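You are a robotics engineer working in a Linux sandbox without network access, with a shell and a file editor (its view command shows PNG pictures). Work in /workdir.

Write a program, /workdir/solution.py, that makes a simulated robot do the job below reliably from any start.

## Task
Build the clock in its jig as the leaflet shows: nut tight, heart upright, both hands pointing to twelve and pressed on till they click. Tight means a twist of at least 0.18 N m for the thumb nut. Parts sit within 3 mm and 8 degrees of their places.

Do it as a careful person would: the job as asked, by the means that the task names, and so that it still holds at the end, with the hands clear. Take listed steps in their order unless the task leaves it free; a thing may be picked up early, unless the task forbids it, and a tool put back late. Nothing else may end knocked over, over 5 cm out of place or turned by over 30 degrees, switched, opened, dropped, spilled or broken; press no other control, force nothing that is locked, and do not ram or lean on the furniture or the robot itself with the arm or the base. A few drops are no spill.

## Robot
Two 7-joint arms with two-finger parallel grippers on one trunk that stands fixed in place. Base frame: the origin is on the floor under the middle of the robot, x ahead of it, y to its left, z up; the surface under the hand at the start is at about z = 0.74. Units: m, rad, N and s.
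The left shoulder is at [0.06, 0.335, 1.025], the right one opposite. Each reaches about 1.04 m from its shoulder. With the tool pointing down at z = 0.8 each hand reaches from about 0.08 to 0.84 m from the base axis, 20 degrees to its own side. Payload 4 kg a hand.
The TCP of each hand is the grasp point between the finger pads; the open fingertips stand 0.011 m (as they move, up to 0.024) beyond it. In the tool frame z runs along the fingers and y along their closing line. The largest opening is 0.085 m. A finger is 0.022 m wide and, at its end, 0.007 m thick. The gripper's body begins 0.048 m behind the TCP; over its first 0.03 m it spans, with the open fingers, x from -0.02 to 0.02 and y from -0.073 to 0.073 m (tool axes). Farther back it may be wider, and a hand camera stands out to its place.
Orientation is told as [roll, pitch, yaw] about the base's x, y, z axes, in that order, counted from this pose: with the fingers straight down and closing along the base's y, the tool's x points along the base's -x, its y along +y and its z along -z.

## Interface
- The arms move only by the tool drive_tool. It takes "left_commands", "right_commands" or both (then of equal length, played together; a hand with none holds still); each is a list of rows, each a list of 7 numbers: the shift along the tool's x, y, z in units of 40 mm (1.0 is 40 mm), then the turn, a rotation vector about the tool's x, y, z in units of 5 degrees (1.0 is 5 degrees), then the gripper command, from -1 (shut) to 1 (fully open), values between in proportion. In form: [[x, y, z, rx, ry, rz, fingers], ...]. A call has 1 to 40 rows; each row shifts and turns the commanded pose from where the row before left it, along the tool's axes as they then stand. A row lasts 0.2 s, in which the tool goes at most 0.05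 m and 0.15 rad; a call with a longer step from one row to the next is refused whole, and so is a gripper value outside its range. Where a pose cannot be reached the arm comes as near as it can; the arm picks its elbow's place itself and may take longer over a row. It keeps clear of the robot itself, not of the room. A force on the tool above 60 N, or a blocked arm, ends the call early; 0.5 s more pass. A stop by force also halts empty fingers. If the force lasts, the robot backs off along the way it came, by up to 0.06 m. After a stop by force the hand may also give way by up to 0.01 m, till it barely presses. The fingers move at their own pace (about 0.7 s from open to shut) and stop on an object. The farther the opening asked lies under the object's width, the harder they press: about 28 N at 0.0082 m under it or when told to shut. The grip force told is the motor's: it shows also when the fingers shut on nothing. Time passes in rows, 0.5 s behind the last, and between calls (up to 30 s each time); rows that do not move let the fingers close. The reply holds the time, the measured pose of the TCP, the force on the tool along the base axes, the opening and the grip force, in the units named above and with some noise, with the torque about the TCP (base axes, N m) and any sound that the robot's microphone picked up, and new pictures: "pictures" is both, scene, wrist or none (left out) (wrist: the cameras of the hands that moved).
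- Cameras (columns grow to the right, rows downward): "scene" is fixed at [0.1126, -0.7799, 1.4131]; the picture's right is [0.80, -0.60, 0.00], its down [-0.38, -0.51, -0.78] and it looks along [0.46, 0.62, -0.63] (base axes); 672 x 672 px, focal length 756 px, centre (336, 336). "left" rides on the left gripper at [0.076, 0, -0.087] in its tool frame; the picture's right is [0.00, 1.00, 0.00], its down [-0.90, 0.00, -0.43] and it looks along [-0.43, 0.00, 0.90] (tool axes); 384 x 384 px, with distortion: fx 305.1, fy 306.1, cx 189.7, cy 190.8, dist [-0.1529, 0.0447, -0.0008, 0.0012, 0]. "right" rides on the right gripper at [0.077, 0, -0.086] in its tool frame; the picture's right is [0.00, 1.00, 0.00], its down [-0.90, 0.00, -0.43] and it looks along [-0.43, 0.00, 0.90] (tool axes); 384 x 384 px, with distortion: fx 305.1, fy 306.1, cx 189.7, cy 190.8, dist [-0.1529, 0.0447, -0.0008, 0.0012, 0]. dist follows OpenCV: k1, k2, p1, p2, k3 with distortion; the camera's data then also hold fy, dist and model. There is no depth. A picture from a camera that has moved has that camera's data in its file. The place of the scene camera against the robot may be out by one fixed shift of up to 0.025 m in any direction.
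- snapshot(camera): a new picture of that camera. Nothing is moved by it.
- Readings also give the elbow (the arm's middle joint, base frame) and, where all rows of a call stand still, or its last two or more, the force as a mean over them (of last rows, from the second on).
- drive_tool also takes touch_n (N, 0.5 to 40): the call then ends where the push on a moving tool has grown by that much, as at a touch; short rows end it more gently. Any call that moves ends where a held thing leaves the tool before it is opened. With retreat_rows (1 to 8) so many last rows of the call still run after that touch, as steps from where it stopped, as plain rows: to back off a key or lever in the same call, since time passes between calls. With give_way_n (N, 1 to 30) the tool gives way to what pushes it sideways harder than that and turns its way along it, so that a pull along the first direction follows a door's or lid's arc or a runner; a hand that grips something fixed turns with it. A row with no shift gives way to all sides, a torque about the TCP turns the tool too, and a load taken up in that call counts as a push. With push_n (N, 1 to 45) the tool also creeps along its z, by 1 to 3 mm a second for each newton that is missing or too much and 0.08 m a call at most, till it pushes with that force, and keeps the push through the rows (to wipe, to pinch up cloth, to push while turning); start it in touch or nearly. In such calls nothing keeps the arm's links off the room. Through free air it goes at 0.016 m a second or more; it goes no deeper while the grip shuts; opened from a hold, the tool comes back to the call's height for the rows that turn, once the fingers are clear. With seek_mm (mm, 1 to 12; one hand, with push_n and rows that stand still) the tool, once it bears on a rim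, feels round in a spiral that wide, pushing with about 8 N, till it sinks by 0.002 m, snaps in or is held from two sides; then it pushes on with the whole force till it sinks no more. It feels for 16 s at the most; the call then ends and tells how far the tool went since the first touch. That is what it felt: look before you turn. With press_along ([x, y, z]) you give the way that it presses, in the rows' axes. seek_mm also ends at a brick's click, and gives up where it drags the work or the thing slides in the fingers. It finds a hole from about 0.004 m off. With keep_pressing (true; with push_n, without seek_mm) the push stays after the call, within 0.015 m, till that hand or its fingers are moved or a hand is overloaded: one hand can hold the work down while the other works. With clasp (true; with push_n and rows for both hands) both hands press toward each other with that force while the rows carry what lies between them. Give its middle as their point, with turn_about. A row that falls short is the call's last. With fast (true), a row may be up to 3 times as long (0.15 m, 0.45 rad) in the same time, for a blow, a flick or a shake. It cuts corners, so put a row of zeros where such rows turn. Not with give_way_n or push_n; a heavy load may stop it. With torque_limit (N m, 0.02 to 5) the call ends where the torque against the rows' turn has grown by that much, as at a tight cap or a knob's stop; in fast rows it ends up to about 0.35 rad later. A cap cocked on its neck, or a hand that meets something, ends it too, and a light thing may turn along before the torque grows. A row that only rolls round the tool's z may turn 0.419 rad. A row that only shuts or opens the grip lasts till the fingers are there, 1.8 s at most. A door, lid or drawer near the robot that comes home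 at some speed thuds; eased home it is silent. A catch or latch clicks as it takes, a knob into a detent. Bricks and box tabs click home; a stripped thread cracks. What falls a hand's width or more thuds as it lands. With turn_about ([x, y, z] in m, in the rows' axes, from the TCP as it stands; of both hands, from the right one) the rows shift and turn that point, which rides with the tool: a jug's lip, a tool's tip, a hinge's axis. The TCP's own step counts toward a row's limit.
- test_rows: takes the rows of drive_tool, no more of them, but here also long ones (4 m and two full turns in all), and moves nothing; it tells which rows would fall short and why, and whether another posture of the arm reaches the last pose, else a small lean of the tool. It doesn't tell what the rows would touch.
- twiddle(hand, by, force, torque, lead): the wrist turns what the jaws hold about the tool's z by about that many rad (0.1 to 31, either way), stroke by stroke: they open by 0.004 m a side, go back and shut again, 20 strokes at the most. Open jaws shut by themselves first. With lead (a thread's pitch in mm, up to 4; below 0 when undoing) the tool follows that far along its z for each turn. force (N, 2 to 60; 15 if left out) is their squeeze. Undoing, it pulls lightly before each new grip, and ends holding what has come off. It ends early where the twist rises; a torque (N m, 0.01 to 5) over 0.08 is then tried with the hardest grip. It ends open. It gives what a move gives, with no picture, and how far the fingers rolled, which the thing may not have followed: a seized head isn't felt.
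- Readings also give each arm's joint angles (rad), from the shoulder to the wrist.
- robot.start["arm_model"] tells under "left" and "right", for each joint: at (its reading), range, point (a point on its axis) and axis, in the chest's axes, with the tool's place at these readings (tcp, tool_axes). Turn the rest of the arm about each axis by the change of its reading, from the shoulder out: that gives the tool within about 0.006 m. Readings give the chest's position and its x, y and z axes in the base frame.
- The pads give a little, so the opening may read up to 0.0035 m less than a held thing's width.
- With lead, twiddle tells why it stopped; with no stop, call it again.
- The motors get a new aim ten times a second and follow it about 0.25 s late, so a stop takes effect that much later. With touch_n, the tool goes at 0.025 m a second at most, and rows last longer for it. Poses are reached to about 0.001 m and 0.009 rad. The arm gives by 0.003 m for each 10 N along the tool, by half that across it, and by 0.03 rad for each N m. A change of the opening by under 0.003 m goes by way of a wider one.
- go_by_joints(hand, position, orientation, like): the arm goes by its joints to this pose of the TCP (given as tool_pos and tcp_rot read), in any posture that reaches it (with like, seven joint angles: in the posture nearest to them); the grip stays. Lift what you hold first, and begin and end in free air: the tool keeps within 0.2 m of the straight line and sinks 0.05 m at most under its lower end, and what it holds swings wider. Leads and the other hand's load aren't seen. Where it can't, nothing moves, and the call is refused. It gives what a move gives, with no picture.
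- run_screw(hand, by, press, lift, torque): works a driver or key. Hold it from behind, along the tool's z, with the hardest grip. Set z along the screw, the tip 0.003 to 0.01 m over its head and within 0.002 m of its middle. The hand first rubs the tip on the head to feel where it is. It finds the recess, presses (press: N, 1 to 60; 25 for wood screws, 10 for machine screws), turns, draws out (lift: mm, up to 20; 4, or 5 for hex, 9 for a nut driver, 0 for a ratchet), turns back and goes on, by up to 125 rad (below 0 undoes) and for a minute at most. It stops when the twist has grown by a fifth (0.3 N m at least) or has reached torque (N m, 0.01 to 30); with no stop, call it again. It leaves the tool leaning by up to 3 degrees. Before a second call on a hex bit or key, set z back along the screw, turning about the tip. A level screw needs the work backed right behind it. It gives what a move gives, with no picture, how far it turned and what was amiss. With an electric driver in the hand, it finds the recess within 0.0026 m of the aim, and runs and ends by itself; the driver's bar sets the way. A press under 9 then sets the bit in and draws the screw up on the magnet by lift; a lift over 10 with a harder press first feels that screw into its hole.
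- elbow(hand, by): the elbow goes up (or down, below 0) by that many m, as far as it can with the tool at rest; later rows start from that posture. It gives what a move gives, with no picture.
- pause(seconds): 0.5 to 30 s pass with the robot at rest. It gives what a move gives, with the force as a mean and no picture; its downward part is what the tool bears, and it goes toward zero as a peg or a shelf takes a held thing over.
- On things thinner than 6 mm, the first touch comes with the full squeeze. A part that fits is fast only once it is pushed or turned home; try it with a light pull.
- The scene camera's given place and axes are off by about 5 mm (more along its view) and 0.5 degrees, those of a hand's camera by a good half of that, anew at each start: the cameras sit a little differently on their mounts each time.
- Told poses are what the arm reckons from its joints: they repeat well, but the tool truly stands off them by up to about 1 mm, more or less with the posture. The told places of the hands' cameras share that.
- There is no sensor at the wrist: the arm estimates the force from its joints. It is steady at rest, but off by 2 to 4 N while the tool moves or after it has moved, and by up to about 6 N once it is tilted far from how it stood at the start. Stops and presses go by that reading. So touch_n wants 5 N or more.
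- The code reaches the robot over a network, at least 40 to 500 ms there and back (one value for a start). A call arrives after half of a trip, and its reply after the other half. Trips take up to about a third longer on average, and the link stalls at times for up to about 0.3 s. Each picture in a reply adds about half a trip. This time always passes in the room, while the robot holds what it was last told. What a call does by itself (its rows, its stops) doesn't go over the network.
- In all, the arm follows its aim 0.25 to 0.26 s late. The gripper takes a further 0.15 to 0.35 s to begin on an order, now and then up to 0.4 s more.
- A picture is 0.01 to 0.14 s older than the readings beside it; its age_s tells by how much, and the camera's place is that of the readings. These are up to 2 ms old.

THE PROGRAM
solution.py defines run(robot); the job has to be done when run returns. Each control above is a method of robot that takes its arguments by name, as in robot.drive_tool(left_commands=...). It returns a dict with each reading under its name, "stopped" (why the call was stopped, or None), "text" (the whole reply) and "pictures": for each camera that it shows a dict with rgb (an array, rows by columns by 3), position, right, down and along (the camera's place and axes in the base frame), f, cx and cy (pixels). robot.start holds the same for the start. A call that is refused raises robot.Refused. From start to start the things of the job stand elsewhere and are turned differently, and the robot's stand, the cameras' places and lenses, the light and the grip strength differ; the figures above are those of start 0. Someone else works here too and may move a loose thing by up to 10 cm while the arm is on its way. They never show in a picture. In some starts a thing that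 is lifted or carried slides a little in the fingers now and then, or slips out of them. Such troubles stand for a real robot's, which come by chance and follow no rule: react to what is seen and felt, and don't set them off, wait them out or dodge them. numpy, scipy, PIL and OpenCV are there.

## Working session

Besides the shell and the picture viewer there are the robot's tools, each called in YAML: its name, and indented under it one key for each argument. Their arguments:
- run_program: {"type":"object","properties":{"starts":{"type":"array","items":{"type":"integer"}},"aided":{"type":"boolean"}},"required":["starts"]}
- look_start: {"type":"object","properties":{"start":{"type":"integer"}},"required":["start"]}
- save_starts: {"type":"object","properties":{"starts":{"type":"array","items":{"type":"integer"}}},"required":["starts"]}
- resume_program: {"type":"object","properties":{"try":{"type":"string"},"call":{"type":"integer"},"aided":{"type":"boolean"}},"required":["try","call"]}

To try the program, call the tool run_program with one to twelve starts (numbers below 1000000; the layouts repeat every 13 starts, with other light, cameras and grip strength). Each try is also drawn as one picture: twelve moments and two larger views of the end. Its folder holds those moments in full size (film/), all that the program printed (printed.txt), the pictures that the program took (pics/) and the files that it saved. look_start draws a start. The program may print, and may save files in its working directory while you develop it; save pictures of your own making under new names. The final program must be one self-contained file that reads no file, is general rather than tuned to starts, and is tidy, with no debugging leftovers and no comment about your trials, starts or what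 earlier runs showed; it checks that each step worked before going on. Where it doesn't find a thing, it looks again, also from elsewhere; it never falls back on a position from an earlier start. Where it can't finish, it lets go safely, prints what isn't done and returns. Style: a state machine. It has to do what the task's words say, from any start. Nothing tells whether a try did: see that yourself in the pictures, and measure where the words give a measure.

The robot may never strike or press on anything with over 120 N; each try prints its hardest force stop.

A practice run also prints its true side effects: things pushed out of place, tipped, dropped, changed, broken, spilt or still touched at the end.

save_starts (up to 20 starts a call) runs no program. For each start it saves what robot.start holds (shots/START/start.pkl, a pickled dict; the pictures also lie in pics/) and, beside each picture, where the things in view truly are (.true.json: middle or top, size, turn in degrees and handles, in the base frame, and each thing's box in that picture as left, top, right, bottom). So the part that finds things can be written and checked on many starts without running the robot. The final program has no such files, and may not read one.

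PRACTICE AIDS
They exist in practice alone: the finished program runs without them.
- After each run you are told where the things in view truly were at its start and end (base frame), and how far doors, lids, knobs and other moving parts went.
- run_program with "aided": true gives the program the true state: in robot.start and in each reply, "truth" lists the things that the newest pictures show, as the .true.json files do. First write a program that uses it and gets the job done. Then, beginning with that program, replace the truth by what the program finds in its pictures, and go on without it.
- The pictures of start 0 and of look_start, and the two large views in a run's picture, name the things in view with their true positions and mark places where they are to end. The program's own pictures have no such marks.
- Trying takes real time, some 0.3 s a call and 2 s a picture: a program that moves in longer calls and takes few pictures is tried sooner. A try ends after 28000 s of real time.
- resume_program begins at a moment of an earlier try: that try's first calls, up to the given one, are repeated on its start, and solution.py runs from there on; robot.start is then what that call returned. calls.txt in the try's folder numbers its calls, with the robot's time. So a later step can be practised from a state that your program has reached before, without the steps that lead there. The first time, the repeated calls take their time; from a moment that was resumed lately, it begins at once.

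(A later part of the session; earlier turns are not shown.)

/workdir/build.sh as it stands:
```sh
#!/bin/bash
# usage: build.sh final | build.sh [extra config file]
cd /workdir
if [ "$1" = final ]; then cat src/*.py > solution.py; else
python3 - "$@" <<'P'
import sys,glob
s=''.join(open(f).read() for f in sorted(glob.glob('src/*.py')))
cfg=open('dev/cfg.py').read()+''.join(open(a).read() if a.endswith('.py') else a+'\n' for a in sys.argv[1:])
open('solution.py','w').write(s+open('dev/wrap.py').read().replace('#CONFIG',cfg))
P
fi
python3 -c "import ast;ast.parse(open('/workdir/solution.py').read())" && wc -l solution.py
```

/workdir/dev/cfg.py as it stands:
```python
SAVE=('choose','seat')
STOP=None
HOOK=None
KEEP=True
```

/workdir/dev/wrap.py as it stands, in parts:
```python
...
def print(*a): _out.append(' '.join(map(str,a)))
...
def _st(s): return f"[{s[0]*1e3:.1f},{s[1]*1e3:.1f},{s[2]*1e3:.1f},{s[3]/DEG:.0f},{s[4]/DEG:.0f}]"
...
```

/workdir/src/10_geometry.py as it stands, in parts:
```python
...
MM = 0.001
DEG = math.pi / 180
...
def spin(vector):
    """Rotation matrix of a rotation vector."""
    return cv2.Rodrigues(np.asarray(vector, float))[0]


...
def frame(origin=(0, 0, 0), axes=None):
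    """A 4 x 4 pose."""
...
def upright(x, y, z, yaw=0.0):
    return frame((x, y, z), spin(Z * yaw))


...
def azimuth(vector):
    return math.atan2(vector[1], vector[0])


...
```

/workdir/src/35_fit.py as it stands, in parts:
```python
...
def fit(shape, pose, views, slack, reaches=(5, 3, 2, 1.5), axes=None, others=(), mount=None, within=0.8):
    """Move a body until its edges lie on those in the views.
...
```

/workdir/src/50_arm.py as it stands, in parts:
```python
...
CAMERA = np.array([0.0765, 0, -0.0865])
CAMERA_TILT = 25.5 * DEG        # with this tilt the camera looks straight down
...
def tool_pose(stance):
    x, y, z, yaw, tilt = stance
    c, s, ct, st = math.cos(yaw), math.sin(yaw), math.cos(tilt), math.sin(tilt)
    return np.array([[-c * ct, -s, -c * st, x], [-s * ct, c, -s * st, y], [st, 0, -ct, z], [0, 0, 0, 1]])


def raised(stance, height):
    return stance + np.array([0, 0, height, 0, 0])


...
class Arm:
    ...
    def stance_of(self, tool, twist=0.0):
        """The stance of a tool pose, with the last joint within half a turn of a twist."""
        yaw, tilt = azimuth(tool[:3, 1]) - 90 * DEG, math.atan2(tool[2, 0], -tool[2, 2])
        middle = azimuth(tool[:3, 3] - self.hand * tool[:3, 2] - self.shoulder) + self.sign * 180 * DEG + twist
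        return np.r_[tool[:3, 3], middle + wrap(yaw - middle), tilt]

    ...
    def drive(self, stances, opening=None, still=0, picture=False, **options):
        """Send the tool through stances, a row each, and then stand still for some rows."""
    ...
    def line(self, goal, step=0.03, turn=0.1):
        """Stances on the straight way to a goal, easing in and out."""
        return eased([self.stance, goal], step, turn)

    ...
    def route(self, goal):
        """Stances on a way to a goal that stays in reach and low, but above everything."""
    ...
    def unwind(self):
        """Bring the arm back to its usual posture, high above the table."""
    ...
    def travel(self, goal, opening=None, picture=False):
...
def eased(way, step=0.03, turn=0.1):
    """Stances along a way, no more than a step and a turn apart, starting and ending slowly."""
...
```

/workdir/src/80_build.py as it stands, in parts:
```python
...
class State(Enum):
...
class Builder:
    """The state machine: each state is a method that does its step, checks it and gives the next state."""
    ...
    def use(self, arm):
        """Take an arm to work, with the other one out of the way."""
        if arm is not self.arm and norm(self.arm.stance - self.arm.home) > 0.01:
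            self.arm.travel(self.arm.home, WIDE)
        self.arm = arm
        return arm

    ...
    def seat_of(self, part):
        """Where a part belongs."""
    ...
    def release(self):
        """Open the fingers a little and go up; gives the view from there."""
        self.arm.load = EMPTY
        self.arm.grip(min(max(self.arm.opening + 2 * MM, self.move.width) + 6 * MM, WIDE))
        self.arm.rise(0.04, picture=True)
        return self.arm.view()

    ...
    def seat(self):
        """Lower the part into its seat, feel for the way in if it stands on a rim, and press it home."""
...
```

```bash
cd /workdir && cat src/30_vision.py src/35_fit.py
```

```text
# ---------------------------------------------------------------- vision

# Paints as (log red/green, log blue/green, least and most log brightness), relative to the table.
PAINTS = {
    "table": (0.0, 0.0, -0.7, 0.5), "white": (-0.25, 0.04, -0.1, 1.0), "black": (-0.21, 0.0, -3.0, -0.35),
    "wood": (-0.04, -0.36, -0.3, 0.6), "brown": (0.1, -0.21, -1.3, -0.2), "red": (0.72, 0.03, -0.9, 0.5),
    "orange": (0.27, -0.72, -0.4, 0.6), "brass": (-0.05, -0.9, -1.0, 0.5), "yellow": (-0.21, -0.95, -0.1, 0.7),
    "green": (-1.03, -0.5, -0.7, 0.5), "teal": (-1.2, 0.02, -0.7, 0.6), "blue": (-0.66, 0.5, -0.6, 0.6),
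    "purple": (0.13, 0.66, -0.6, 0.6), "pink": (0.15, 0.18, -0.2, 0.7),
}
LABEL = {paint: number for number, paint in enumerate(PAINTS)}
WARM = ("orange", "brass", "yellow")


def paint_cost(tones, paint):
    """How unlike a paint each tone is."""
    red, blue, least, most = PAINTS[paint]
    light = tones[..., 2]
    depth = math.hypot(red, blue)
    c, s = (red / depth, blue / depth) if depth else (1.0, 0.0)
    along, across = 0.045 + 0.22 * depth, 0.045 + 0.07 * depth
    u, v = tones[..., 0] - red, tones[..., 1] - blue
    if paint == "black":    # its dark sides mirror the table
        u = u - np.clip(u, 0, np.clip(-0.6 - light, 0, 0.3))
    return (((c * u + s * v) / along) ** 2 + ((c * v - s * u) / across) ** 2
            + ((light - np.clip(light, least, most)) / 0.1) ** 2 + 2 * math.log(along * across / 0.045 ** 2))


@cache
def gripper_shape(opening):
    """The fingers and the palm as the hand's camera sees them, in the tool frame."""
    half, tip = opening / 2 / MM, finger_tip(opening) / MM
    pieces = [("hand", box(-22, 22, -45, 45), [-90, -47])]
    for side in (1, -1):
        pieces.append(("hand", box(-11.3, 11.3, *sorted((side * (half + 0.2), side * (half + 8.5)))), [tip - 39, tip + 0.5]))
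        pieces.append(("hand", box(-9, 9, *sorted((side * (half + 5), side * (half + 16)))), [tip - 40, tip - 12]))
        pieces.append(("hand", box(-16, 16, *sorted((side * (half - 1), side * (half + 32)))), [tip - 70, tip - 33]))
        pieces.append(("hand", box(-21, 21, *sorted((side * (half + 12), side * 78))), [tip - 90, tip - 42]))
    return Shape(*pieces)


def finger_tip(opening):
    """How far the fingertips stand beyond the TCP."""
    return float(np.interp(opening, [0.0, 0.021, 0.032, 0.043, 0.054, 0.064, 0.075, 0.085],
                           [0.0240, 0.0242, 0.0236, 0.0225, 0.0207, 0.0184, 0.0153, 0.0117]))


class View:
    """A picture of a hand's camera, with the tool's pose and the correction of the camera's mount."""

    def __init__(self, picture, tool, opening, mount):
        self.rgb = np.asarray(picture["rgb"], np.float32)
        self.size = np.array(self.rgb.shape[1::-1])
        u, _, vt = np.linalg.svd(np.array([picture["right"], picture["down"], picture["along"]], float).T)
        self.told = frame(picture["position"], u @ vt)
        self.focal = np.array([picture["f"], picture.get("fy", picture["f"])], float)
        self.centre = np.array([picture["cx"], picture["cy"]], float)
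        self.distortion = np.array(picture.get("dist", np.zeros(5)), float)
        self.tool, self.gripper = tool, gripper_shape(round(opening, 4))
        self.remount(mount)

    def remount(self, mount):
        self.pose = self.told @ frame(mount[:3], spin(mount[3:]))
        self.eye, self.masks = self.pose[:3, 3], {}
        for outdated in ("free", "labels"):
            vars(self).pop(outdated, None)

    def project(self, points):
        local = (points - self.eye) @ self.pose[:3, :3]
        flat = np.clip(local[..., :2] / np.maximum(local[..., 2:], 1e-3), -2, 2)
        x, y = flat[..., 0], flat[..., 1]
        k1, k2, p1, p2, k3 = self.distortion
        r = x * x + y * y
        gain = 1 + r * (k1 + r * (k2 + r * k3))
        return np.stack([x * gain + 2 * p1 * x * y + p2 * (r + 2 * x * x),
                         y * gain + p1 * (r + 2 * y * y) + 2 * p2 * x * y], -1) * self.focal + self.centre

    def rays(self, pixels):
        pixels = np.asarray(pixels, float)
        matrix = np.array([[self.focal[0], 0, self.centre[0]], [0, self.focal[1], self.centre[1]], [0, 0, 1]])
        flat = cv2.undistortPoints(pixels.reshape(-1, 1, 2), matrix, self.distortion).reshape(pixels.shape)
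        return unit(np.concatenate([flat, np.ones_like(flat[..., :1])], -1) @ self.pose[:3, :3].T)

    def at_height(self, pixels, z):
        rays = self.rays(pixels)
        return self.eye + rays * (z - self.eye[2]) / np.minimum(rays[..., 2:], -0.05)

    def shows(self, points, others=(), border=3):
        """Whether points lie in the picture and behind neither the gripper nor the other bodies."""
        pixels = self.project(points)
        seen = ((pixels >= border) & (pixels <= self.size - 1 - border)).all(1)
        for shape, pose in ((self.gripper, self.tool), *others):
            back = inverse(pose)
            seen &= ~shape.hides(apply(back, self.eye), apply(back, points), 0.2 * MM)
        return seen

    def silhouette(self, shape, pose, paints=None):
        mask = np.zeros(self.rgb.shape[:2], np.uint8)
        for paint, corners in zip(shape.paints, shape.corners):
            if paints is None or paint in paints:
                outline = np.int32(np.round(self.project(apply(pose, corners)) * 16))
                cv2.fillConvexPoly(mask, cv2.convexHull(outline), 1, cv2.LINE_8, 4)
        return mask > 0

    @cached_property
    def free(self):
        """The pixels that the gripper leaves free."""
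        return cv2.dilate(np.uint8(self.silhouette(self.gripper, self.tool)), np.ones((5, 5))) == 0

    @cached_property
    def tones(self):
        """Log chroma and log brightness of each pixel, relative to the table around it."""
        level = np.log(cv2.GaussianBlur(self.rgb, (0, 0), 0.7) + 3)
        chroma = level[..., ::2] - level[..., 1:2]
        table = (np.abs(chroma - [0.26, -0.02]) < [0.16, 0.14]).all(2) & (level[..., 1] > math.log(70)) & self.free
        if table.sum() < 200:
            table = self.free
        table &= np.linalg.norm(chroma - np.median(chroma[table], 0), axis=2) < 0.07
        small = cv2.resize(np.dstack([level * table[..., None], table]).astype(np.float32), (48, 48),
                           interpolation=cv2.INTER_AREA)
        small = cv2.GaussianBlur(small, (0, 0), 5) + 0.02 * small.mean((0, 1))
        level = level - cv2.resize(small[..., :3] / (small[..., 3:] + 1e-9), tuple(map(int, self.size)))
        return np.dstack([level[..., 0] - level[..., 1], level[..., 2] - level[..., 1], level.max(2)])

    @cached_property
    def labels(self):
        return np.where(self.free, np.argmin([paint_cost(self.tones, paint) for paint in PAINTS], 0), -1).astype(np.int8)

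    def painted(self, *paints):
        return np.isin(self.labels, [LABEL[paint] for paint in paints])

    def largest(self, *paints):
        """The middle pixel of the largest patch of these paints, if there is any."""
        count, _, stats, middles = cv2.connectedComponentsWithStats(np.uint8(self.painted(*paints)))
        return middles[1 + stats[1:, cv2.CC_STAT_AREA].argmax()] if count > 1 else None

    def mask(self, paint):
        """1 where a paint is seen, the warm paints taken as one; with None, where anything is."""
        if paint not in self.masks:
            seen = self.free if paint is None else self.painted(*WARM) if paint in WARM else self.painted(paint)
            self.masks[paint] = np.float32(seen)
        return self.masks[paint]


def find_edges(view, shape, pose, reach, others=()):
    """Search the picture across each edge of the body, up to reach pixels to either side.

    Gives the body's edge points, the edges' normals in the picture, the pixels found and their weights.
    """
    eye = apply(inverse(pose), view.eye)
    spacing = max(1.5 * norm(eye) / view.focal[0], np.ptp(shape.points, axis=0).max() / 90)
    edge, fraction = shape.edges(eye, spacing)
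    local = shape.on_edges(edge, fraction)
    seen = view.shows(apply(pose, local), others, reach + 2)
    edge, local = edge[seen], local[seen]
    if not len(edge):
        return local, np.zeros((0, 2)), np.zeros((0, 2)), np.zeros(0)
    pixels = view.project(apply(pose, local))
    step = 0.1 * MM * unit(shape.ends[edge, 1] - shape.ends[edge, 0])
    tangent = unit(view.project(apply(pose, local + step)) - pixels)
    normal = tangent[:, ::-1] * [1, -1]
    offsets = np.arange(-reach - 1.5, reach + 1.6, 0.5)
    profile = 0
    for aside in (-1, 0, 1):
        grid = np.float32(pixels[:, None] + normal[:, None] * offsets[:, None] + aside * tangent[:, None])
        profile = profile + cv2.remap(view.rgb, grid[..., 0], grid[..., 1], cv2.INTER_CUBIC) / 3
    slope = np.linalg.norm(profile[:, 4:] - profile[:, :-4], axis=2)
    before, here, after, offsets = slope[:, :-2], slope[:, 1:-1], slope[:, 2:], offsets[3:-3]
    peaks = np.where((here >= before) & (here >= after), here, 0)
    best = np.arange(len(edge)), (peaks * np.exp(-0.5 * (offsets / reach) ** 2)).argmax(1)
    bend = np.minimum(before[best] - 2 * here[best] + after[best], -1e-6)
    offset = offsets[best[1]] + 0.5 * np.clip(0.5 * (before[best] - after[best]) / bend, -1, 1)
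    return local, normal, pixels + normal * offset[:, None], np.clip((peaks[best] - 6) / 30, 0, 1)


def fit(shape, pose, views, slack, reaches=(5, 3, 2, 1.5), axes=None, others=(), mount=None, within=0.8):
    """Move a body until its edges lie on those in the views.

    slack is how far the pose may be out: mm along and degrees about the axes (the base's unless given).
    With mount, the camera's mount is fitted as well, in place. Gives the pose and the share of edges
    that agree to within so many pixels.
    """
    axes = np.eye(3) if axes is None else axes
    pivot = apply(pose, shape.middle)
    scale = np.r_[np.multiply(slack, [MM] * 3 + [DEG] * 3), np.repeat([4 * MM, 0.35 * DEG], 3) * (mount is not None)]
    loose = np.flatnonzero(scale)
    state = np.zeros(12)
    if mount is not None:
        state[6:] = mount / scale[6:]

    def moved(state):
        change = state * scale
        if mount is not None:
            for view in views:
                view.remount(change[6:])
        return frame(pivot + axes @ change[:3], spin(axes @ change[3:6])) @ frame(-pivot) @ pose

    def misses(state):
        now = moved(state)
        return np.concatenate([((view.project(apply(now, local)) - pixels) * normal).sum(1)
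                               for view, (local, normal, pixels, _) in zip(views, found)])

    for reach in reaches:
        found = [find_edges(view, shape, moved(state), reach, others) for view in views]
        strength = np.concatenate([f[3] for f in found])
        if strength.sum() < 5:
            return pose, 0.0
        miss = misses(state)
        slopes = np.array([misses(state + 1e-3 * np.eye(12)[k]) - miss for k in loose]).T / 1e-3
        step = np.zeros(len(loose))
        for _ in range(5):
            weighted = slopes.T * strength / (1 + ((miss + slopes @ step) / (0.3 * reach)) ** 2)
            step = -np.linalg.solve(weighted @ slopes + np.eye(len(loose)), weighted @ miss + state[loose])
        state[loose] += step
    agree = float(np.mean((np.abs(misses(state)) < within) * np.minimum(3 * strength, 1)))
    if mount is not None:
        mount[:] = (state * scale)[6:]
    return moved(state), agree


def likeness(view, shape, pose, window=0):
    """How well the colours of a view match a small body: the overlap, 0 to 1, and the best pixel within the window."""
    paint = shape.paints[0]
    outlines = [view.project(apply(pose, corners)) for corners in shape.corners]
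    margin = max(2, round(6 * MM * view.focal[0] / norm(view.eye - pose[:3, 3])))
    low = np.floor(np.vstack(outlines).min(0)).astype(int) - margin
    size = np.ceil(np.vstack(outlines).max(0)).astype(int) + margin - low
    centre = view.project(pose[:3, 3])
    if size.max() > view.size[0]:
        return 0.0, centre
    drawing = np.zeros(size[::-1], np.uint8)
    depth = [norm(apply(pose, corners.mean(0)) - view.eye) for corners in shape.corners]
    for index in np.argsort(depth)[::-1]:
        shade = {paint: 1, "wood": 2}.get(shape.paints[index], 3)
        cv2.fillConvexPoly(drawing, cv2.convexHull(np.int32((outlines[index] - low) * 16)), shade, cv2.LINE_8, 4)
    around = (cv2.distanceTransform(np.uint8(drawing == 0), cv2.DIST_L2, 3) <= margin) & (drawing == 0)
    shift = np.float32([[1, 0, window - low[0]], [0, 1, window - low[1]]])
    own, wood, free = (cv2.warpAffine(mask, shift, tuple(map(int, size + 2 * window)))
                       for mask in (view.mask(paint), view.mask("wood"), view.mask(None)))

    def count(mask, region):
        return cv2.matchTemplate(mask, np.float32(region), cv2.TM_CCORR)

    hit = count(own, drawing == 1) + count(wood, drawing == 2) + count(free - own, drawing == 3)
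    total = np.maximum(count(free, drawing > 0), 0.5 * (drawing > 0).sum()) + count(own, around)
    _, best, _, place = cv2.minMaxLoc(hit / (total + 1e-6))
    return best, centre + place - window


def rested(shape, turn, x, y, z):
    """The pose in which a body, so turned, lies on height z with its first piece over (x, y)."""
    middle = turn @ shape.middle
    return frame((x - middle[0], y - middle[1], z - (shape.points @ turn[2]).min()), turn)


def search_pose(part, views, spot, floors):
    """Find how a part lies near a spot, on one of the floors, from views of which the first looks down.

    Gives the pose, the likeness of the colours and the share of edges that agree.
    """
    shape, top = part.shape, views[0]
    window = round((8 * MM + 0.5 * np.ptp(shape.points, axis=0).max()) * top.focal[0] / (top.eye[2] - floors[0]))
    trials = []
    for rest in part.rests:
        period = part.period if abs(rest[2, 2]) > 0.99 else TURN
        for yaw in np.arange(0, max(period, 1e-3) - 1e-6, 12 * DEG):
            pose = rested(shape, spin(Z * yaw) @ rest, *spot, np.mean(floors))
            trials.append((*likeness(top, shape, pose, window=window), pose))
    ranked = sorted(trials, key=lambda trial: -trial[0])[:40]
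    trials = []
    for (score, pixel, pose), floor in itertools.product(ranked, floors):
        pose = frame(top.at_height(pixel, pose[2, 3] + floor - np.mean(floors)), pose[:3, :3])
        trials.append((score + sum(likeness(view, shape, pose, window=2)[0] for view in views[1:]), pose))
    trials.sort(key=lambda trial: -trial[0])
    results, tried = [], []
    for _, pose in trials:
        if len(tried) < 5 and all(part.difference(pose, other) > 28 * DEG for other in tried):
            tried.append(pose)
            pose, agree = settle(part, pose, views)
            score = np.mean([likeness(view, shape, pose)[0] for view in views])
            results.append((score + 0.3 * agree + 0.02 * (lean(pose) < DEG), pose, score, agree))
    _, pose, score, agree = max(results, key=lambda result: result[0])
    gap = min((apply(pose, shape.points)[:, 2].min() - floor for floor in floors), key=abs)
    if abs(gap) < 4.5 * MM:
        pose, _ = fit(shape, frame(-gap * Z) @ pose, [top], (2, 2, 0, 0, 0, 0), (3, 2, 1.5))
    return pose, score, agree


def settle(part, pose, views):
    """Fit a resting part freely, then set it exactly level where it nearly is."""
    twist = 12 if part.period else 0
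    pose, agree = fit(part.shape, pose, views, (3, 3, 2, 8, 8, twist), (4, 3, 2, 1.5), axes=None if twist else pose[:3, :3])
    for level in (0, 90 * DEG, 180 * DEG):
        if abs(lean(pose) - level) < 9 * DEG:
            middle = apply(pose, part.shape.middle)
            turn = spin(unit(np.cross(Z, pose[:3, 2])) * (level - lean(pose)))
            pose = frame(middle, turn) @ frame(-middle) @ pose
            pose, agree = fit(part.shape, pose, views, (2, 2, 1, 0, 0, 8), (2, 1.5))
    return pose, agree


def turned_to_holes(pose, views):
    """Turn a dial till its holes, the one for the pin too, lie on the darkest places of the views."""
    disc = np.vstack([ring(1.8, corners=6), [0, 0]])
    holes = np.array([hour_place(hour) for hour in range(12)] + [[-46, 0]] * 3)
    points = np.c_[(holes[:, None] + disc).reshape(-1, 2), np.full(len(holes) * len(disc), 10)] * MM
    poses = [pose @ upright(0, 0, 0, yaw) for yaw in np.arange(360) * DEG]
    places = np.array([apply(turned, points) for turned in poses])
    darkness = 0
    for view in views:
        pixels = np.float32(view.project(places))
        dark = np.float32(np.clip(-view.tones[..., 2], 0, 0.8) * view.free)
        darkness = darkness + cv2.remap(dark, pixels[..., 0], pixels[..., 1], cv2.INTER_LINEAR).sum(1)
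    return poses[darkness.argmax()]


def fit_dial(start, views, mount=None, tilt=0):
    """The pose of a dial that lies about as at the start, level unless some tilt is allowed, and the agreement."""
    slack = (12, 12, 1 + tilt, tilt, tilt, 0)
    pose, _ = fit(PLAIN_DIAL, start, views, slack, (16, 12, 8, 5, 3, 2), mount=mount)
    return fit(DIAL, turned_to_holes(pose, views), views, (3, 3, 1, tilt / 4, tilt / 4, 2), (4, 3, 2, 1.5), mount=mount)


def search_dial(views, table):
    """The pose of the dial, lying on the table or propped on something, and the agreement."""
    hub, best = views[0].largest(*WARM), (None, 0.0)
    starts = [(0, np.eye(3)), *itertools.product((14, 28, 44), tipped(range(0, 360, 60), (0, 13)))]
    for height, turn in starts if hub is not None else ():
        start = frame(views[0].at_height(hub, table + (height + 19) * MM), turn) @ frame(-19 * MM * Z)
        best = max(best, fit_dial(start, views, tilt=8 if height else 0), key=lambda result: result[1])
        if best[1] > 0.8:
            break
    return best


def has_paint(view, part, pose):
    """Whether a view shows the part's own paint where it is taken to be; brass passes for any warm paint."""
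    inside = cv2.erode(np.uint8(view.silhouette(part.shape, pose, [part.paint]) & view.free), np.ones((5, 5))) > 0
    tone = np.median(view.tones[inside], axis=0) if inside.any() else np.zeros(3)
    paint = min(set(PAINTS) - {"brass"}, key=lambda paint: paint_cost(tone, paint))
    return paint == part.paint or part.paint == "brass" and paint in WARM


def find_hold(part, hold, view):
    """How a part sits in the fingers now: its pose in the tool frame, and the agreement.

    It is taken to sit as it was gripped unless the view shows clearly that it has slid down or turned.
    """
    shape, held = part.shape, view.tool @ hold
    axes, pivot = spin(Z * (azimuth(view.tool[:3, 1]) - 90 * DEG)), apply(held, shape.middle)
    large, twisty = part.kind in ("movement", "dial"), part.kind in ("dial", "hand") or shape is HEART

    def rated(pose, agree, bonus):
        alike = 0.0 if part.kind == "dial" else likeness(view, shape, pose)[0]
        return agree + alike + bonus, pose, max(agree, 0.7 * alike)

    pose, agree = fit(shape, held, [view], (0.6, 1, 0.5, 0, 1, 2 * twisty), (4, 3, 2), axes=axes, within=1.4)
    results = [rated(pose, agree, 0.15 - 0.1 * max(0.0, norm(apply(pose, shape.middle) - pivot) / MM - 2.2))]
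    pitches = (0, -10, 10, -30, 30, -60, 60) if part.kind == "peg" else (0, -10, 10)
    for sink, pitch, twist in itertools.product((0, 4, 8, 12), pitches, (0, -11, 11) if twisty else (0,)):
        turn = spin(axes[:, 1] * pitch * DEG) @ spin(held[:3, 2] * twist * DEG)
        start = frame(pivot - sink * MM * Z, turn) @ frame(-pivot) @ held
        slack = (1 if large or abs(pitch) > 10 else 0.1, 1, 3, large, 5 if large or pitch else 0, 6 * twisty)
        pose, agree = fit(shape, start, [view], slack, (10, 6, 3, 2, 2), axes=axes, within=1.4)
        sunk, turned = pivot[2] - apply(pose, shape.middle)[2], part.difference(pose, held)
        if sunk > -(2 + abs(pitch) / 10) * MM and turned < (abs(pitch) + 20) * DEG and (sunk > 2.5 * MM or turned > 4 * DEG):
            results.append(rated(pose, agree, -0.06 * bool(pitch)))
    _, pose, agree = max(results, key=lambda result: result[0])
    return inverse(view.tool) @ pose, agree
```

```bash
cd /workdir && ls runs | tail -12; ls runs/013_start8 | head -60 | tr '\n' ' '; grep -n "hour hand" runs/013_start8/debug.txt | head; sed -n '/locate hour hand/,$p' runs/013_start8/debug.txt | head -60 | cut -c1-260
```

```text
012_start0
012_start11
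012_start2
012_start4
012_start5
012_start7
013_start1
013_start11
013_start3
013_start4
013_start5
013_start8
calls.txt debug.txt film film.png log.z pics printed.txt solution.py state_0022.z state_0030.z state_0036.z state_0044.z state_0050.z state_0058.z state_0062.z state_0072.z state_0080.z state_0085.z state_0094.z state_0099.z state_0108.z state_0113.z state_0121.z state_0126.z state_0134.z state_0142.z state_0150.z state_0158.z state_0166.z state_0172.z state_0180.z state_0188.z state_0196.z state_0204.z state_0212.z state_0220.z state_0240.z state_0245.z state_0253.z state_0261.z state_0269.z state_0281.z state_0297.z state_0305.z state_0321.z state_0329.z state_0337.z tiles0.png tiles1.png tiles2.png tiles3.png 298:#261 t880.0 locate hour hand (1399)
299:   #263 search hour hand (768.5,-331.8,740.0 yaw-74.9 lean0.0) iou 0.91 ag 0.99 paint True 0.4s
300:#263 t885.0 plan hour hand (1406)
302:#263 t885.0 grasp hour hand (1406)
305:#267 t895.1 align hour hand (1418)
308:#269 t900.6 seat hour hand (1428)
312:#271 t905.0 check hour hand (1441)
314:the hour hand is not seen to be in its place
315:#273 t908.9 locate hour hand (1447)
316:   #275 search hour hand (614.0,-278.9,794.4 yaw-5.5 lean0.0) iou 0.90 ag 0.96 paint True 0.7s
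#261 t880.0 locate hour hand (1399)
   #263 search hour hand (768.5,-331.8,740.0 yaw-74.9 lean0.0) iou 0.91 ag 0.99 paint True 0.4s
#263 t885.0 plan hour hand (1406)
   cost 0.62 right grasp[769.2,-333.0,767.5,-243,12] put[615.4,-278.9,821.9,-167,12] w15.9 op24.9 final True 0.1s
#263 t885.0 grasp hour hand (1406)
   #264 fit HOUR_HAND (768.7,-332.6,740.0 yaw-74.9 lean0.0) ag 0.96 d[ 0.2 -0.8  0. ] w[ 0.  -0.   0.1]
   opening 14.8 tool-put 
#267 t895.1 align hour hand (1418)
   #268 hold d[ 1.  -0.9  0.2] w[-0.3  0.   1.5] lean 1 ag 0.88 0.4s truth-fit [-0.9  1.3  0.6] tilt 0 yaw -1
   #268 fit DIAL (614.0,-279.3,764.9 yaw1.4 lean0.0) ag 1.00 d[-0.1 -0.1 -0.2] w[ 0.  0. -0.]
#269 t900.6 seat hour hand (1428)
   #270 t903.5 drive_tool {'touch_n': 6} [ 615.3 -279.7  823.5] F [0.7, -0.6, 1.8] op 0.0143 heard: snap | stopped in row 10 (right): TOUCH
   #271 t905.0 drive_tool {'push_n': 8} [ 615.5 -279.7  823.4] F [-2.0, 0.0, 7.5] op 0.0143 
   opening 14.3 tool-put [0.6 0.3 1.4]
#271 t905.0 check hour hand (1441)
   #273 fit HOUR_HAND (614.1,-279.3,795.1 yaw-5.4 lean0.0) ag 0.93 d[-0.  -0.1  0.7] w[ 0.   0.  -6.9]
the hour hand is not seen to be in its place
#273 t908.9 locate hour hand (1447)
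   #275 search hour hand (614.0,-278.9,794.4 yaw-5.5 lean0.0) iou 0.90 ag 0.96 paint True 0.7s
#275 t912.9 plan hour hand (1454)
   cost 0.04 right grasp[614.0,-278.9,820.1,-174,0] put[614.1,-279.2,820.1,-167,0] w15.9 op24.9 final True 0.1s
#275 t912.9 grasp hour hand (1454)
   #276 fit HOUR_HAND (613.9,-279.4,794.4 yaw-5.4 lean0.0) ag 0.96 d[-0.1 -0.5  0. ] w[-0.   0.   0.2]
   opening 15.1 tool-put 
#279 t921.5 align hour hand (1469)
   #280 hold d[-0.3 -1.  -0. ] w[-0.   0.   0.5] lean 0 ag 0.80 0.4s truth-fit [ 0.4  0.4 -0.9] tilt 0 yaw -1
   #280 fit DIAL (611.4,-279.6,765.3 yaw1.5 lean0.0) ag 0.17 d[-2.7 -0.4  0.2] w[0. 0. 0.]
#281 t924.9 seat hour hand (1480)
   #282 t927.5 drive_tool {'touch_n': 6} [ 616.  -278.9  829.2] F [0.7, 0.3, -0.7] op 0.0151 stopped in row 9 (right): TOUCH
   #283 t928.8 drive_tool {'touch_n': 6} [ 616.1 -279.1  829.2] F [1.1, 0.0, -3.0] op 0.0151 stopped in row 4 (right): TOUCH
   #284 t930.1 drive_tool {'push_n': 8} [ 616.8 -279.1  828.9] F [-1.0, 0.2, 4.6] op 0.0151 
   #285 t937.6 drive_tool {'push_n': 10, 'seek_mm': 4} [ 613.  -279.7  821.4] F [1.4, -0.2, -1.4] op 0.0143 the right tool went since the first touch: [-0.0037, -0.0008, -0.0079] | stopped in row 4 (right): it sank and bears again, or is held from two sides
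   #286 t939.1 drive_tool {'push_n': 8} [ 613.2 -279.7  821.4] F [-1.2, -0.2, 4.3] op 0.0143 
   #287 t940.5 drive_tool {'push_n': 20} [ 613.5 -279.7  821.3] F [-6.6, -1.7, 18.3] op 0.0143 
   opening 14.3 tool-put [-2.4  0.1  1.3]
#287 t940.5 check hour hand (1539)
   #289 fit HOUR_HAND (614.0,-279.2,795.3 yaw-6.1 lean0.0) ag 0.92 d[-0.1  0.   0.9] w[ 0.   0.  -7.6]
the hour hand is not seen to be in its place
#289 t944.5 locate hour hand (1549)
   #291 search hour hand (613.8,-279.0,794.4 yaw-6.3 lean0.0) iou 0.92 ag 0.97 paint True 0.7s
#291 t948.8 plan hour hand (1555)
   cost 0.04 right grasp[613.8,-279.0,820.1,-174,0] put[614.1,-279.2,820.1,-167,0] w15.9 op24.9 final True 0.1s
#291 t948.8 grasp hour hand (1555)
   #292 fit HOUR_HAND (613.8,-279.2,794.4 yaw-6.3 lean0.0) ag 0.93 d[ 0.1 -0.2  0. ] w[0. 0. 0.]
   opening 15.1 tool-put 
#295 t957.6 align hour hand (1570)
   #296 hold d[-0.7 -1.   0. ] w[0.  0.  0.5] lean 0 ag 0.84 0.4s truth-fit [ 0.6  1.  -1.3] tilt 0 yaw -1
   #296 fit DIAL (612.0,-281.0,765.2 yaw1.5 lean0.0) ag 0.18 d[-2.1 -1.9  0.1] w[0. 0. 0.]
#297 t961.0 seat hour hand (1583)
   #298 t963.8 drive_tool {'touch_n': 6} [ 615.9 -280.   829.2] F [0.0, 0.3, -2.1] op 0.0151 stopped in row 9 (right): TOUCH
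   #299 t965.1 drive_tool {'touch_n': 6} [ 615.4 -279.7  829.2] F [-0.3, 0.0, -3.1] op 0.0151 stopped in row 3 (right): TOUCH
   #300 t966.5 drive_tool {'push_n': 8} [ 615.9 -279.7  829.1] F [-2.5, -0.4, 6.3] op 0.0151 
   #301 t983.3 drive_tool {'push_n': 10, 'seek_mm': 4} [ 616.8 -280.8  826.1] F [-3.7, 0.0, 4.7] op 0.0143 the right tool went since the first touch: [0.0009, -0.0009, -0.003]
   #302 t984.7 drive_tool {'push_n': 8} [ 617.1 -280.8  826.1] F [-3.6, 0.5, 4.4] op 0.0143 
   opening 14.3 tool-put [ 1.4 -1.1 26.9]
#303 t986.3 align hour hand (1697)
   #304 hold d[1.3 0.4 0. ] w[-0.1 -0.   5.1] lean 1 ag 0.70 0.5s truth-fit [-0.6  1.3  1.6] tilt 6 yaw -2
   #304 fit DIAL (616.2,-279.5,765.0 yaw1.5 lean0.0) ag 0.22 d[ 2.  -0.3 -0. ] w[0. 0. 0.]
#305 t989.5 seat hour hand (1711)
   #306 t992.1 drive_tool {'touch_n': 6} [ 614.8 -279.8  831.7] F [-0.5, 0.0, -0.9] op 0.0143 stopped in row 9 (right): TOUCH
```

```bash
cd /workdir && sed -n '/plan minute hand/,$p' runs/013_start3/debug.txt | head -24 | cut -c1-260; sed -n 24,32p runs/013_start3/calls.txt | cut -c1-400
```

```text
#25 t87.3 plan minute hand (100)
   cost 1.02 right grasp[711.4,-245.0,765.8,-90,0] put[440.0,-10.0,765.8,-150,0] w15.9 op24.9 final False 0.4s
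#25 t87.3 grasp minute hand (100)
   #26 fit MINUTE_HAND (710.9,-244.7,739.9 yaw89.9 lean0.0) ag 0.98 d[-0.5  0.2 -0.1] w[ 0.   0.  -0.2]
GRASP minute hand: the fingers meet something on the way to it
#28 t97.3 recover minute hand (110)
#31 t105.0 locate movement (118)
   #33 search movement (414.9,-155.7,740.0 yaw-150.7 lean0.0) iou 0.86 ag 0.84 paint True 1.7s
#33 t111.2 plan movement (126)
   cost 4.59 left grasp[423.9,-150.6,764.6,29,32] put[603.3,-280.8,774.1,180,32] w56.0 op65.0 final True 0.1s
#33 t111.2 grasp movement (127)
   #35 fit MOVEMENT (416.6,-155.1,739.6 yaw-150.9 lean0.0) ag 0.90 d[ 1.6  0.5 -0.4] w[-0.  -0.  -0.2]
   opening 56.0 tool-put 
#38 t130.1 align movement (144)
   #39 hold d[ 1.3 -0.4  1.6] w[ 0.  -0.1 -0. ] lean 0 ag 0.63 0.2s truth-fit [-0.2  0.6 -0.8] tilt 0 yaw -0
   #39 fit JIG (615.0,-279.8,738.2 yaw0.3 lean0.0) ag 0.61 d[ 1.5  0.9 -1.3] w[ 0.  0. -0.]
#40 t137.7 seat movement (155)
   #41 t141.4 drive_tool {'touch_n': 6} [ 604.  -280.3  774. ] F [-0.1, 1.4, 2.3] op 0.056 stopped in row 13 (left): TOUCH
   #42 t142.8 drive_tool {'push_n': 8} [ 604.1 -280.4  773.9] F [-1.4, 2.5, 7.7] op 0.056 
   opening 56.0 tool-put [ 0.4 -0.2  1. ]
#42 t142.8 check movement (162)
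   #47 fit MOVEMENT (613.4,-280.7,749.9 yaw0.2 lean0.0) ag 0.79 d[-0.2  0.   0.4] w[ 0.   0.  -0.1]
#47 t158.2 locate square peg at 3 (178)
   #49 search square peg at 3 (501.6,-249.1,740.0 yaw44.7 lean0.0) iou 0.83 ag 0.80 paint True 0.3s
24 85.0 s drive_tool
25 87.3 s drive_tool
26 91.6 s drive_tool
27 96.1 s drive_tool
28 97.3 s drive_tool
29 98.9 s drive_tool
30 101.3 s drive_tool
31 105.0 s drive_tool
32 108.3 s drive_tool
```

```bash
cd /workdir && mkdir -p dev/hooks && cat > dev/hooks/turn.py <<'E'
def HOOK(b):
    b.steps=b.steps[:3]+b.steps[-2:]
    _check=Builder.check
    def check(self):
        if self.part.kind=='hand':
            arm=self.arm; seat=self.seat_of(self.part)
            sg=1 if self.part.name.startswith('hour') else -1
            print('   clicked',arm.clicked)
            turn=upright(*seat[:3,3],sg*10*DEG)@frame(-seat[:3,3])
            goal=arm.stance_of(turn@tool_pose(arm.stance))
            arm.drive(arm.line(goal,turn=0.03),torque_limit=0.6)
            print('   torque',arm.reply[arm.side+'_wrist_torque'])
            v=self.release()
            fit(self.part.shape,seat@upright(0,0,0,sg*5*DEG),[v],(1,1,2,0,0,8),(10,8,5,3,2))
            self.bench.built[self.part]=seat
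            return State.CHOOSE
        return _check(self)
    Builder.check=check
    def inspect(self):
        arm=self.use(self.right)
        J=lambda: print('J',arm.reply['right_joint angles'],_st(arm.stance))
        try:
            t=np.array([0.708,0.213,0.75])
            st=Arm.strain; Arm.strain=lambda s,x:0.0
            for tilt in (25,55,65):
                ahead=azimuth(t-arm.shoulder)-math.pi
                stance=np.array([0,0,0,ahead,tilt*DEG]); stance[:3]=t-tool_pose(stance)[:3,:3]@(CAMERA+spin(-Y*(CAMERA_TILT-3*DEG))@Z*0.19)
                w=arm.route(stance); arm.drive(eased(w)); J()
            w=arm.route(arm.home); arm.drive(eased(w)); J()
        finally: Arm.strain=st
        arm.travel(raised(arm.home,0.02)); J()
        arm.unwind(); J()
        arm.travel(arm.home); J()
        self.left.unwind(); print('JL',self.left.reply['left_joint angles'],_st(self.left.stance))
        self.left.travel(self.left.home); print('JL',self.left.reply['left_joint angles'],_st(self.left.stance))
        self.inspected=True
        return State.CHOOSE
    Builder.inspect=inspect
    _lower=Arm.lower
    def lower(self,goal,near=2*MM):
        r=_lower(self,goal,near)
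        if not r: print('   lower short',_st(goal),np.round(self.tool[:3,3]*1e3,1),self.reply['text'][:900])
        return r
    Arm.lower=lower
E
./build.sh dev/hooks/turn.py
```

```text
1975 solution.py
```

run_program:
  starts: [3]
  aided: true

```text
start 3: the program ran to its end; ended at 584 s after 141 calls; force stops 0; side effects: none; picture: runs/014_start3/film.png
truly, at the start (base frame, m): clock movement middle [0.409, -0.159, 0.771], turned 119.0 degrees; clock dial middle [0.477, -0.54, 0.749], turned -154.0 degrees; round peg middle [0.43, 0.113, 0.752], turned 22.0 degrees; heart peg middle [0.732, 0.192, 0.751], turned -48.0 degrees; round peg middle [0.487, -0.377, 0.752], turned -180.0 degrees; round peg middle [0.577, -0.102, 0.752], turned 61.0 degrees; square peg middle [0.502, -0.249, 0.751], turned 135.0 degrees; round peg middle [0.687, -0.121, 0.752], turned -159.0 degrees; round peg middle [0.735, 0.12, 0.752], turned 13.0 degrees; square peg middle [0.643, -0.103, 0.751], turned 39.0 degrees; round peg middle [0.777, -0.044, 0.752], turned 36.0 degrees; square peg middle [0.788, 0.12, 0.751], turned 37.0 degrees; round peg middle [0.62, 0.24, 0.752], turned 127.0 degrees; round peg middle [0.75, -0.203, 0.752], turned -18.0 degrees; thumb nut middle [0.524, -0.131, 0.744], turned -84.0 degrees; hour hand middle [0.752, -0.321, 0.745], turned 133.0 degrees
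truly, at the end (base frame, m): clock movement middle [0.622, -0.28, 0.781], turned -91.0 degrees; clock dial middle [0.614, -0.28, 0.775], turned -91.0 degrees; round peg middle [0.43, 0.113, 0.752], turned 22.0 degrees; round peg middle [0.487, -0.377, 0.752], turned -180.0 degrees; round peg middle [0.62, 0.24, 0.752], turned 127.0 degrees; round peg middle [0.75, -0.203, 0.752], turned -18.0 degrees; thumb nut middle [0.614, -0.28, 0.789], turned -117.0 degrees; hour hand middle [0.633, -0.281, 0.8], turned -92.0 degrees; minute hand middle [0.644, -0.281, 0.812], turned -91.0 degrees
J [0.873, 1.127, 0.286, 1.695, 0.101, -0.806, -0.321] [645.4,159.7,784.2,-140,65]
J [-0.119, 0.157, 0.532, 1.798, -0.089, 1.213, 0.326] [361.4,-521.5,1019.1,-200,0]
J [-0.11, 0.131, 0.529, 1.754, -0.072, 1.276, 0.309] [359.9,-519.7,1039.8,-200,0]
J [0.075, -0.049, -0.15, 2.176, -0.234, 0.145, 0.248] [526.8,-210.2,1080.3,-165,50]
J [-0.576, 0.147, -0.007, 1.787, -0.002, 1.21, 0.218] [360.0,-519.9,1020.2,-200,0]
JL [0.023, -0.056, -0.197, 2.183, -0.271, 0.147, 0.284] [523.7,211.4,1079.9,165,50]
JL [-0.607, 0.148, -0.045, 1.782, 0.007, 1.213, 0.213] [360.6,520.4,1020.8,200,0]
The clock is built.
calls 141 cpu 25 built 5
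```

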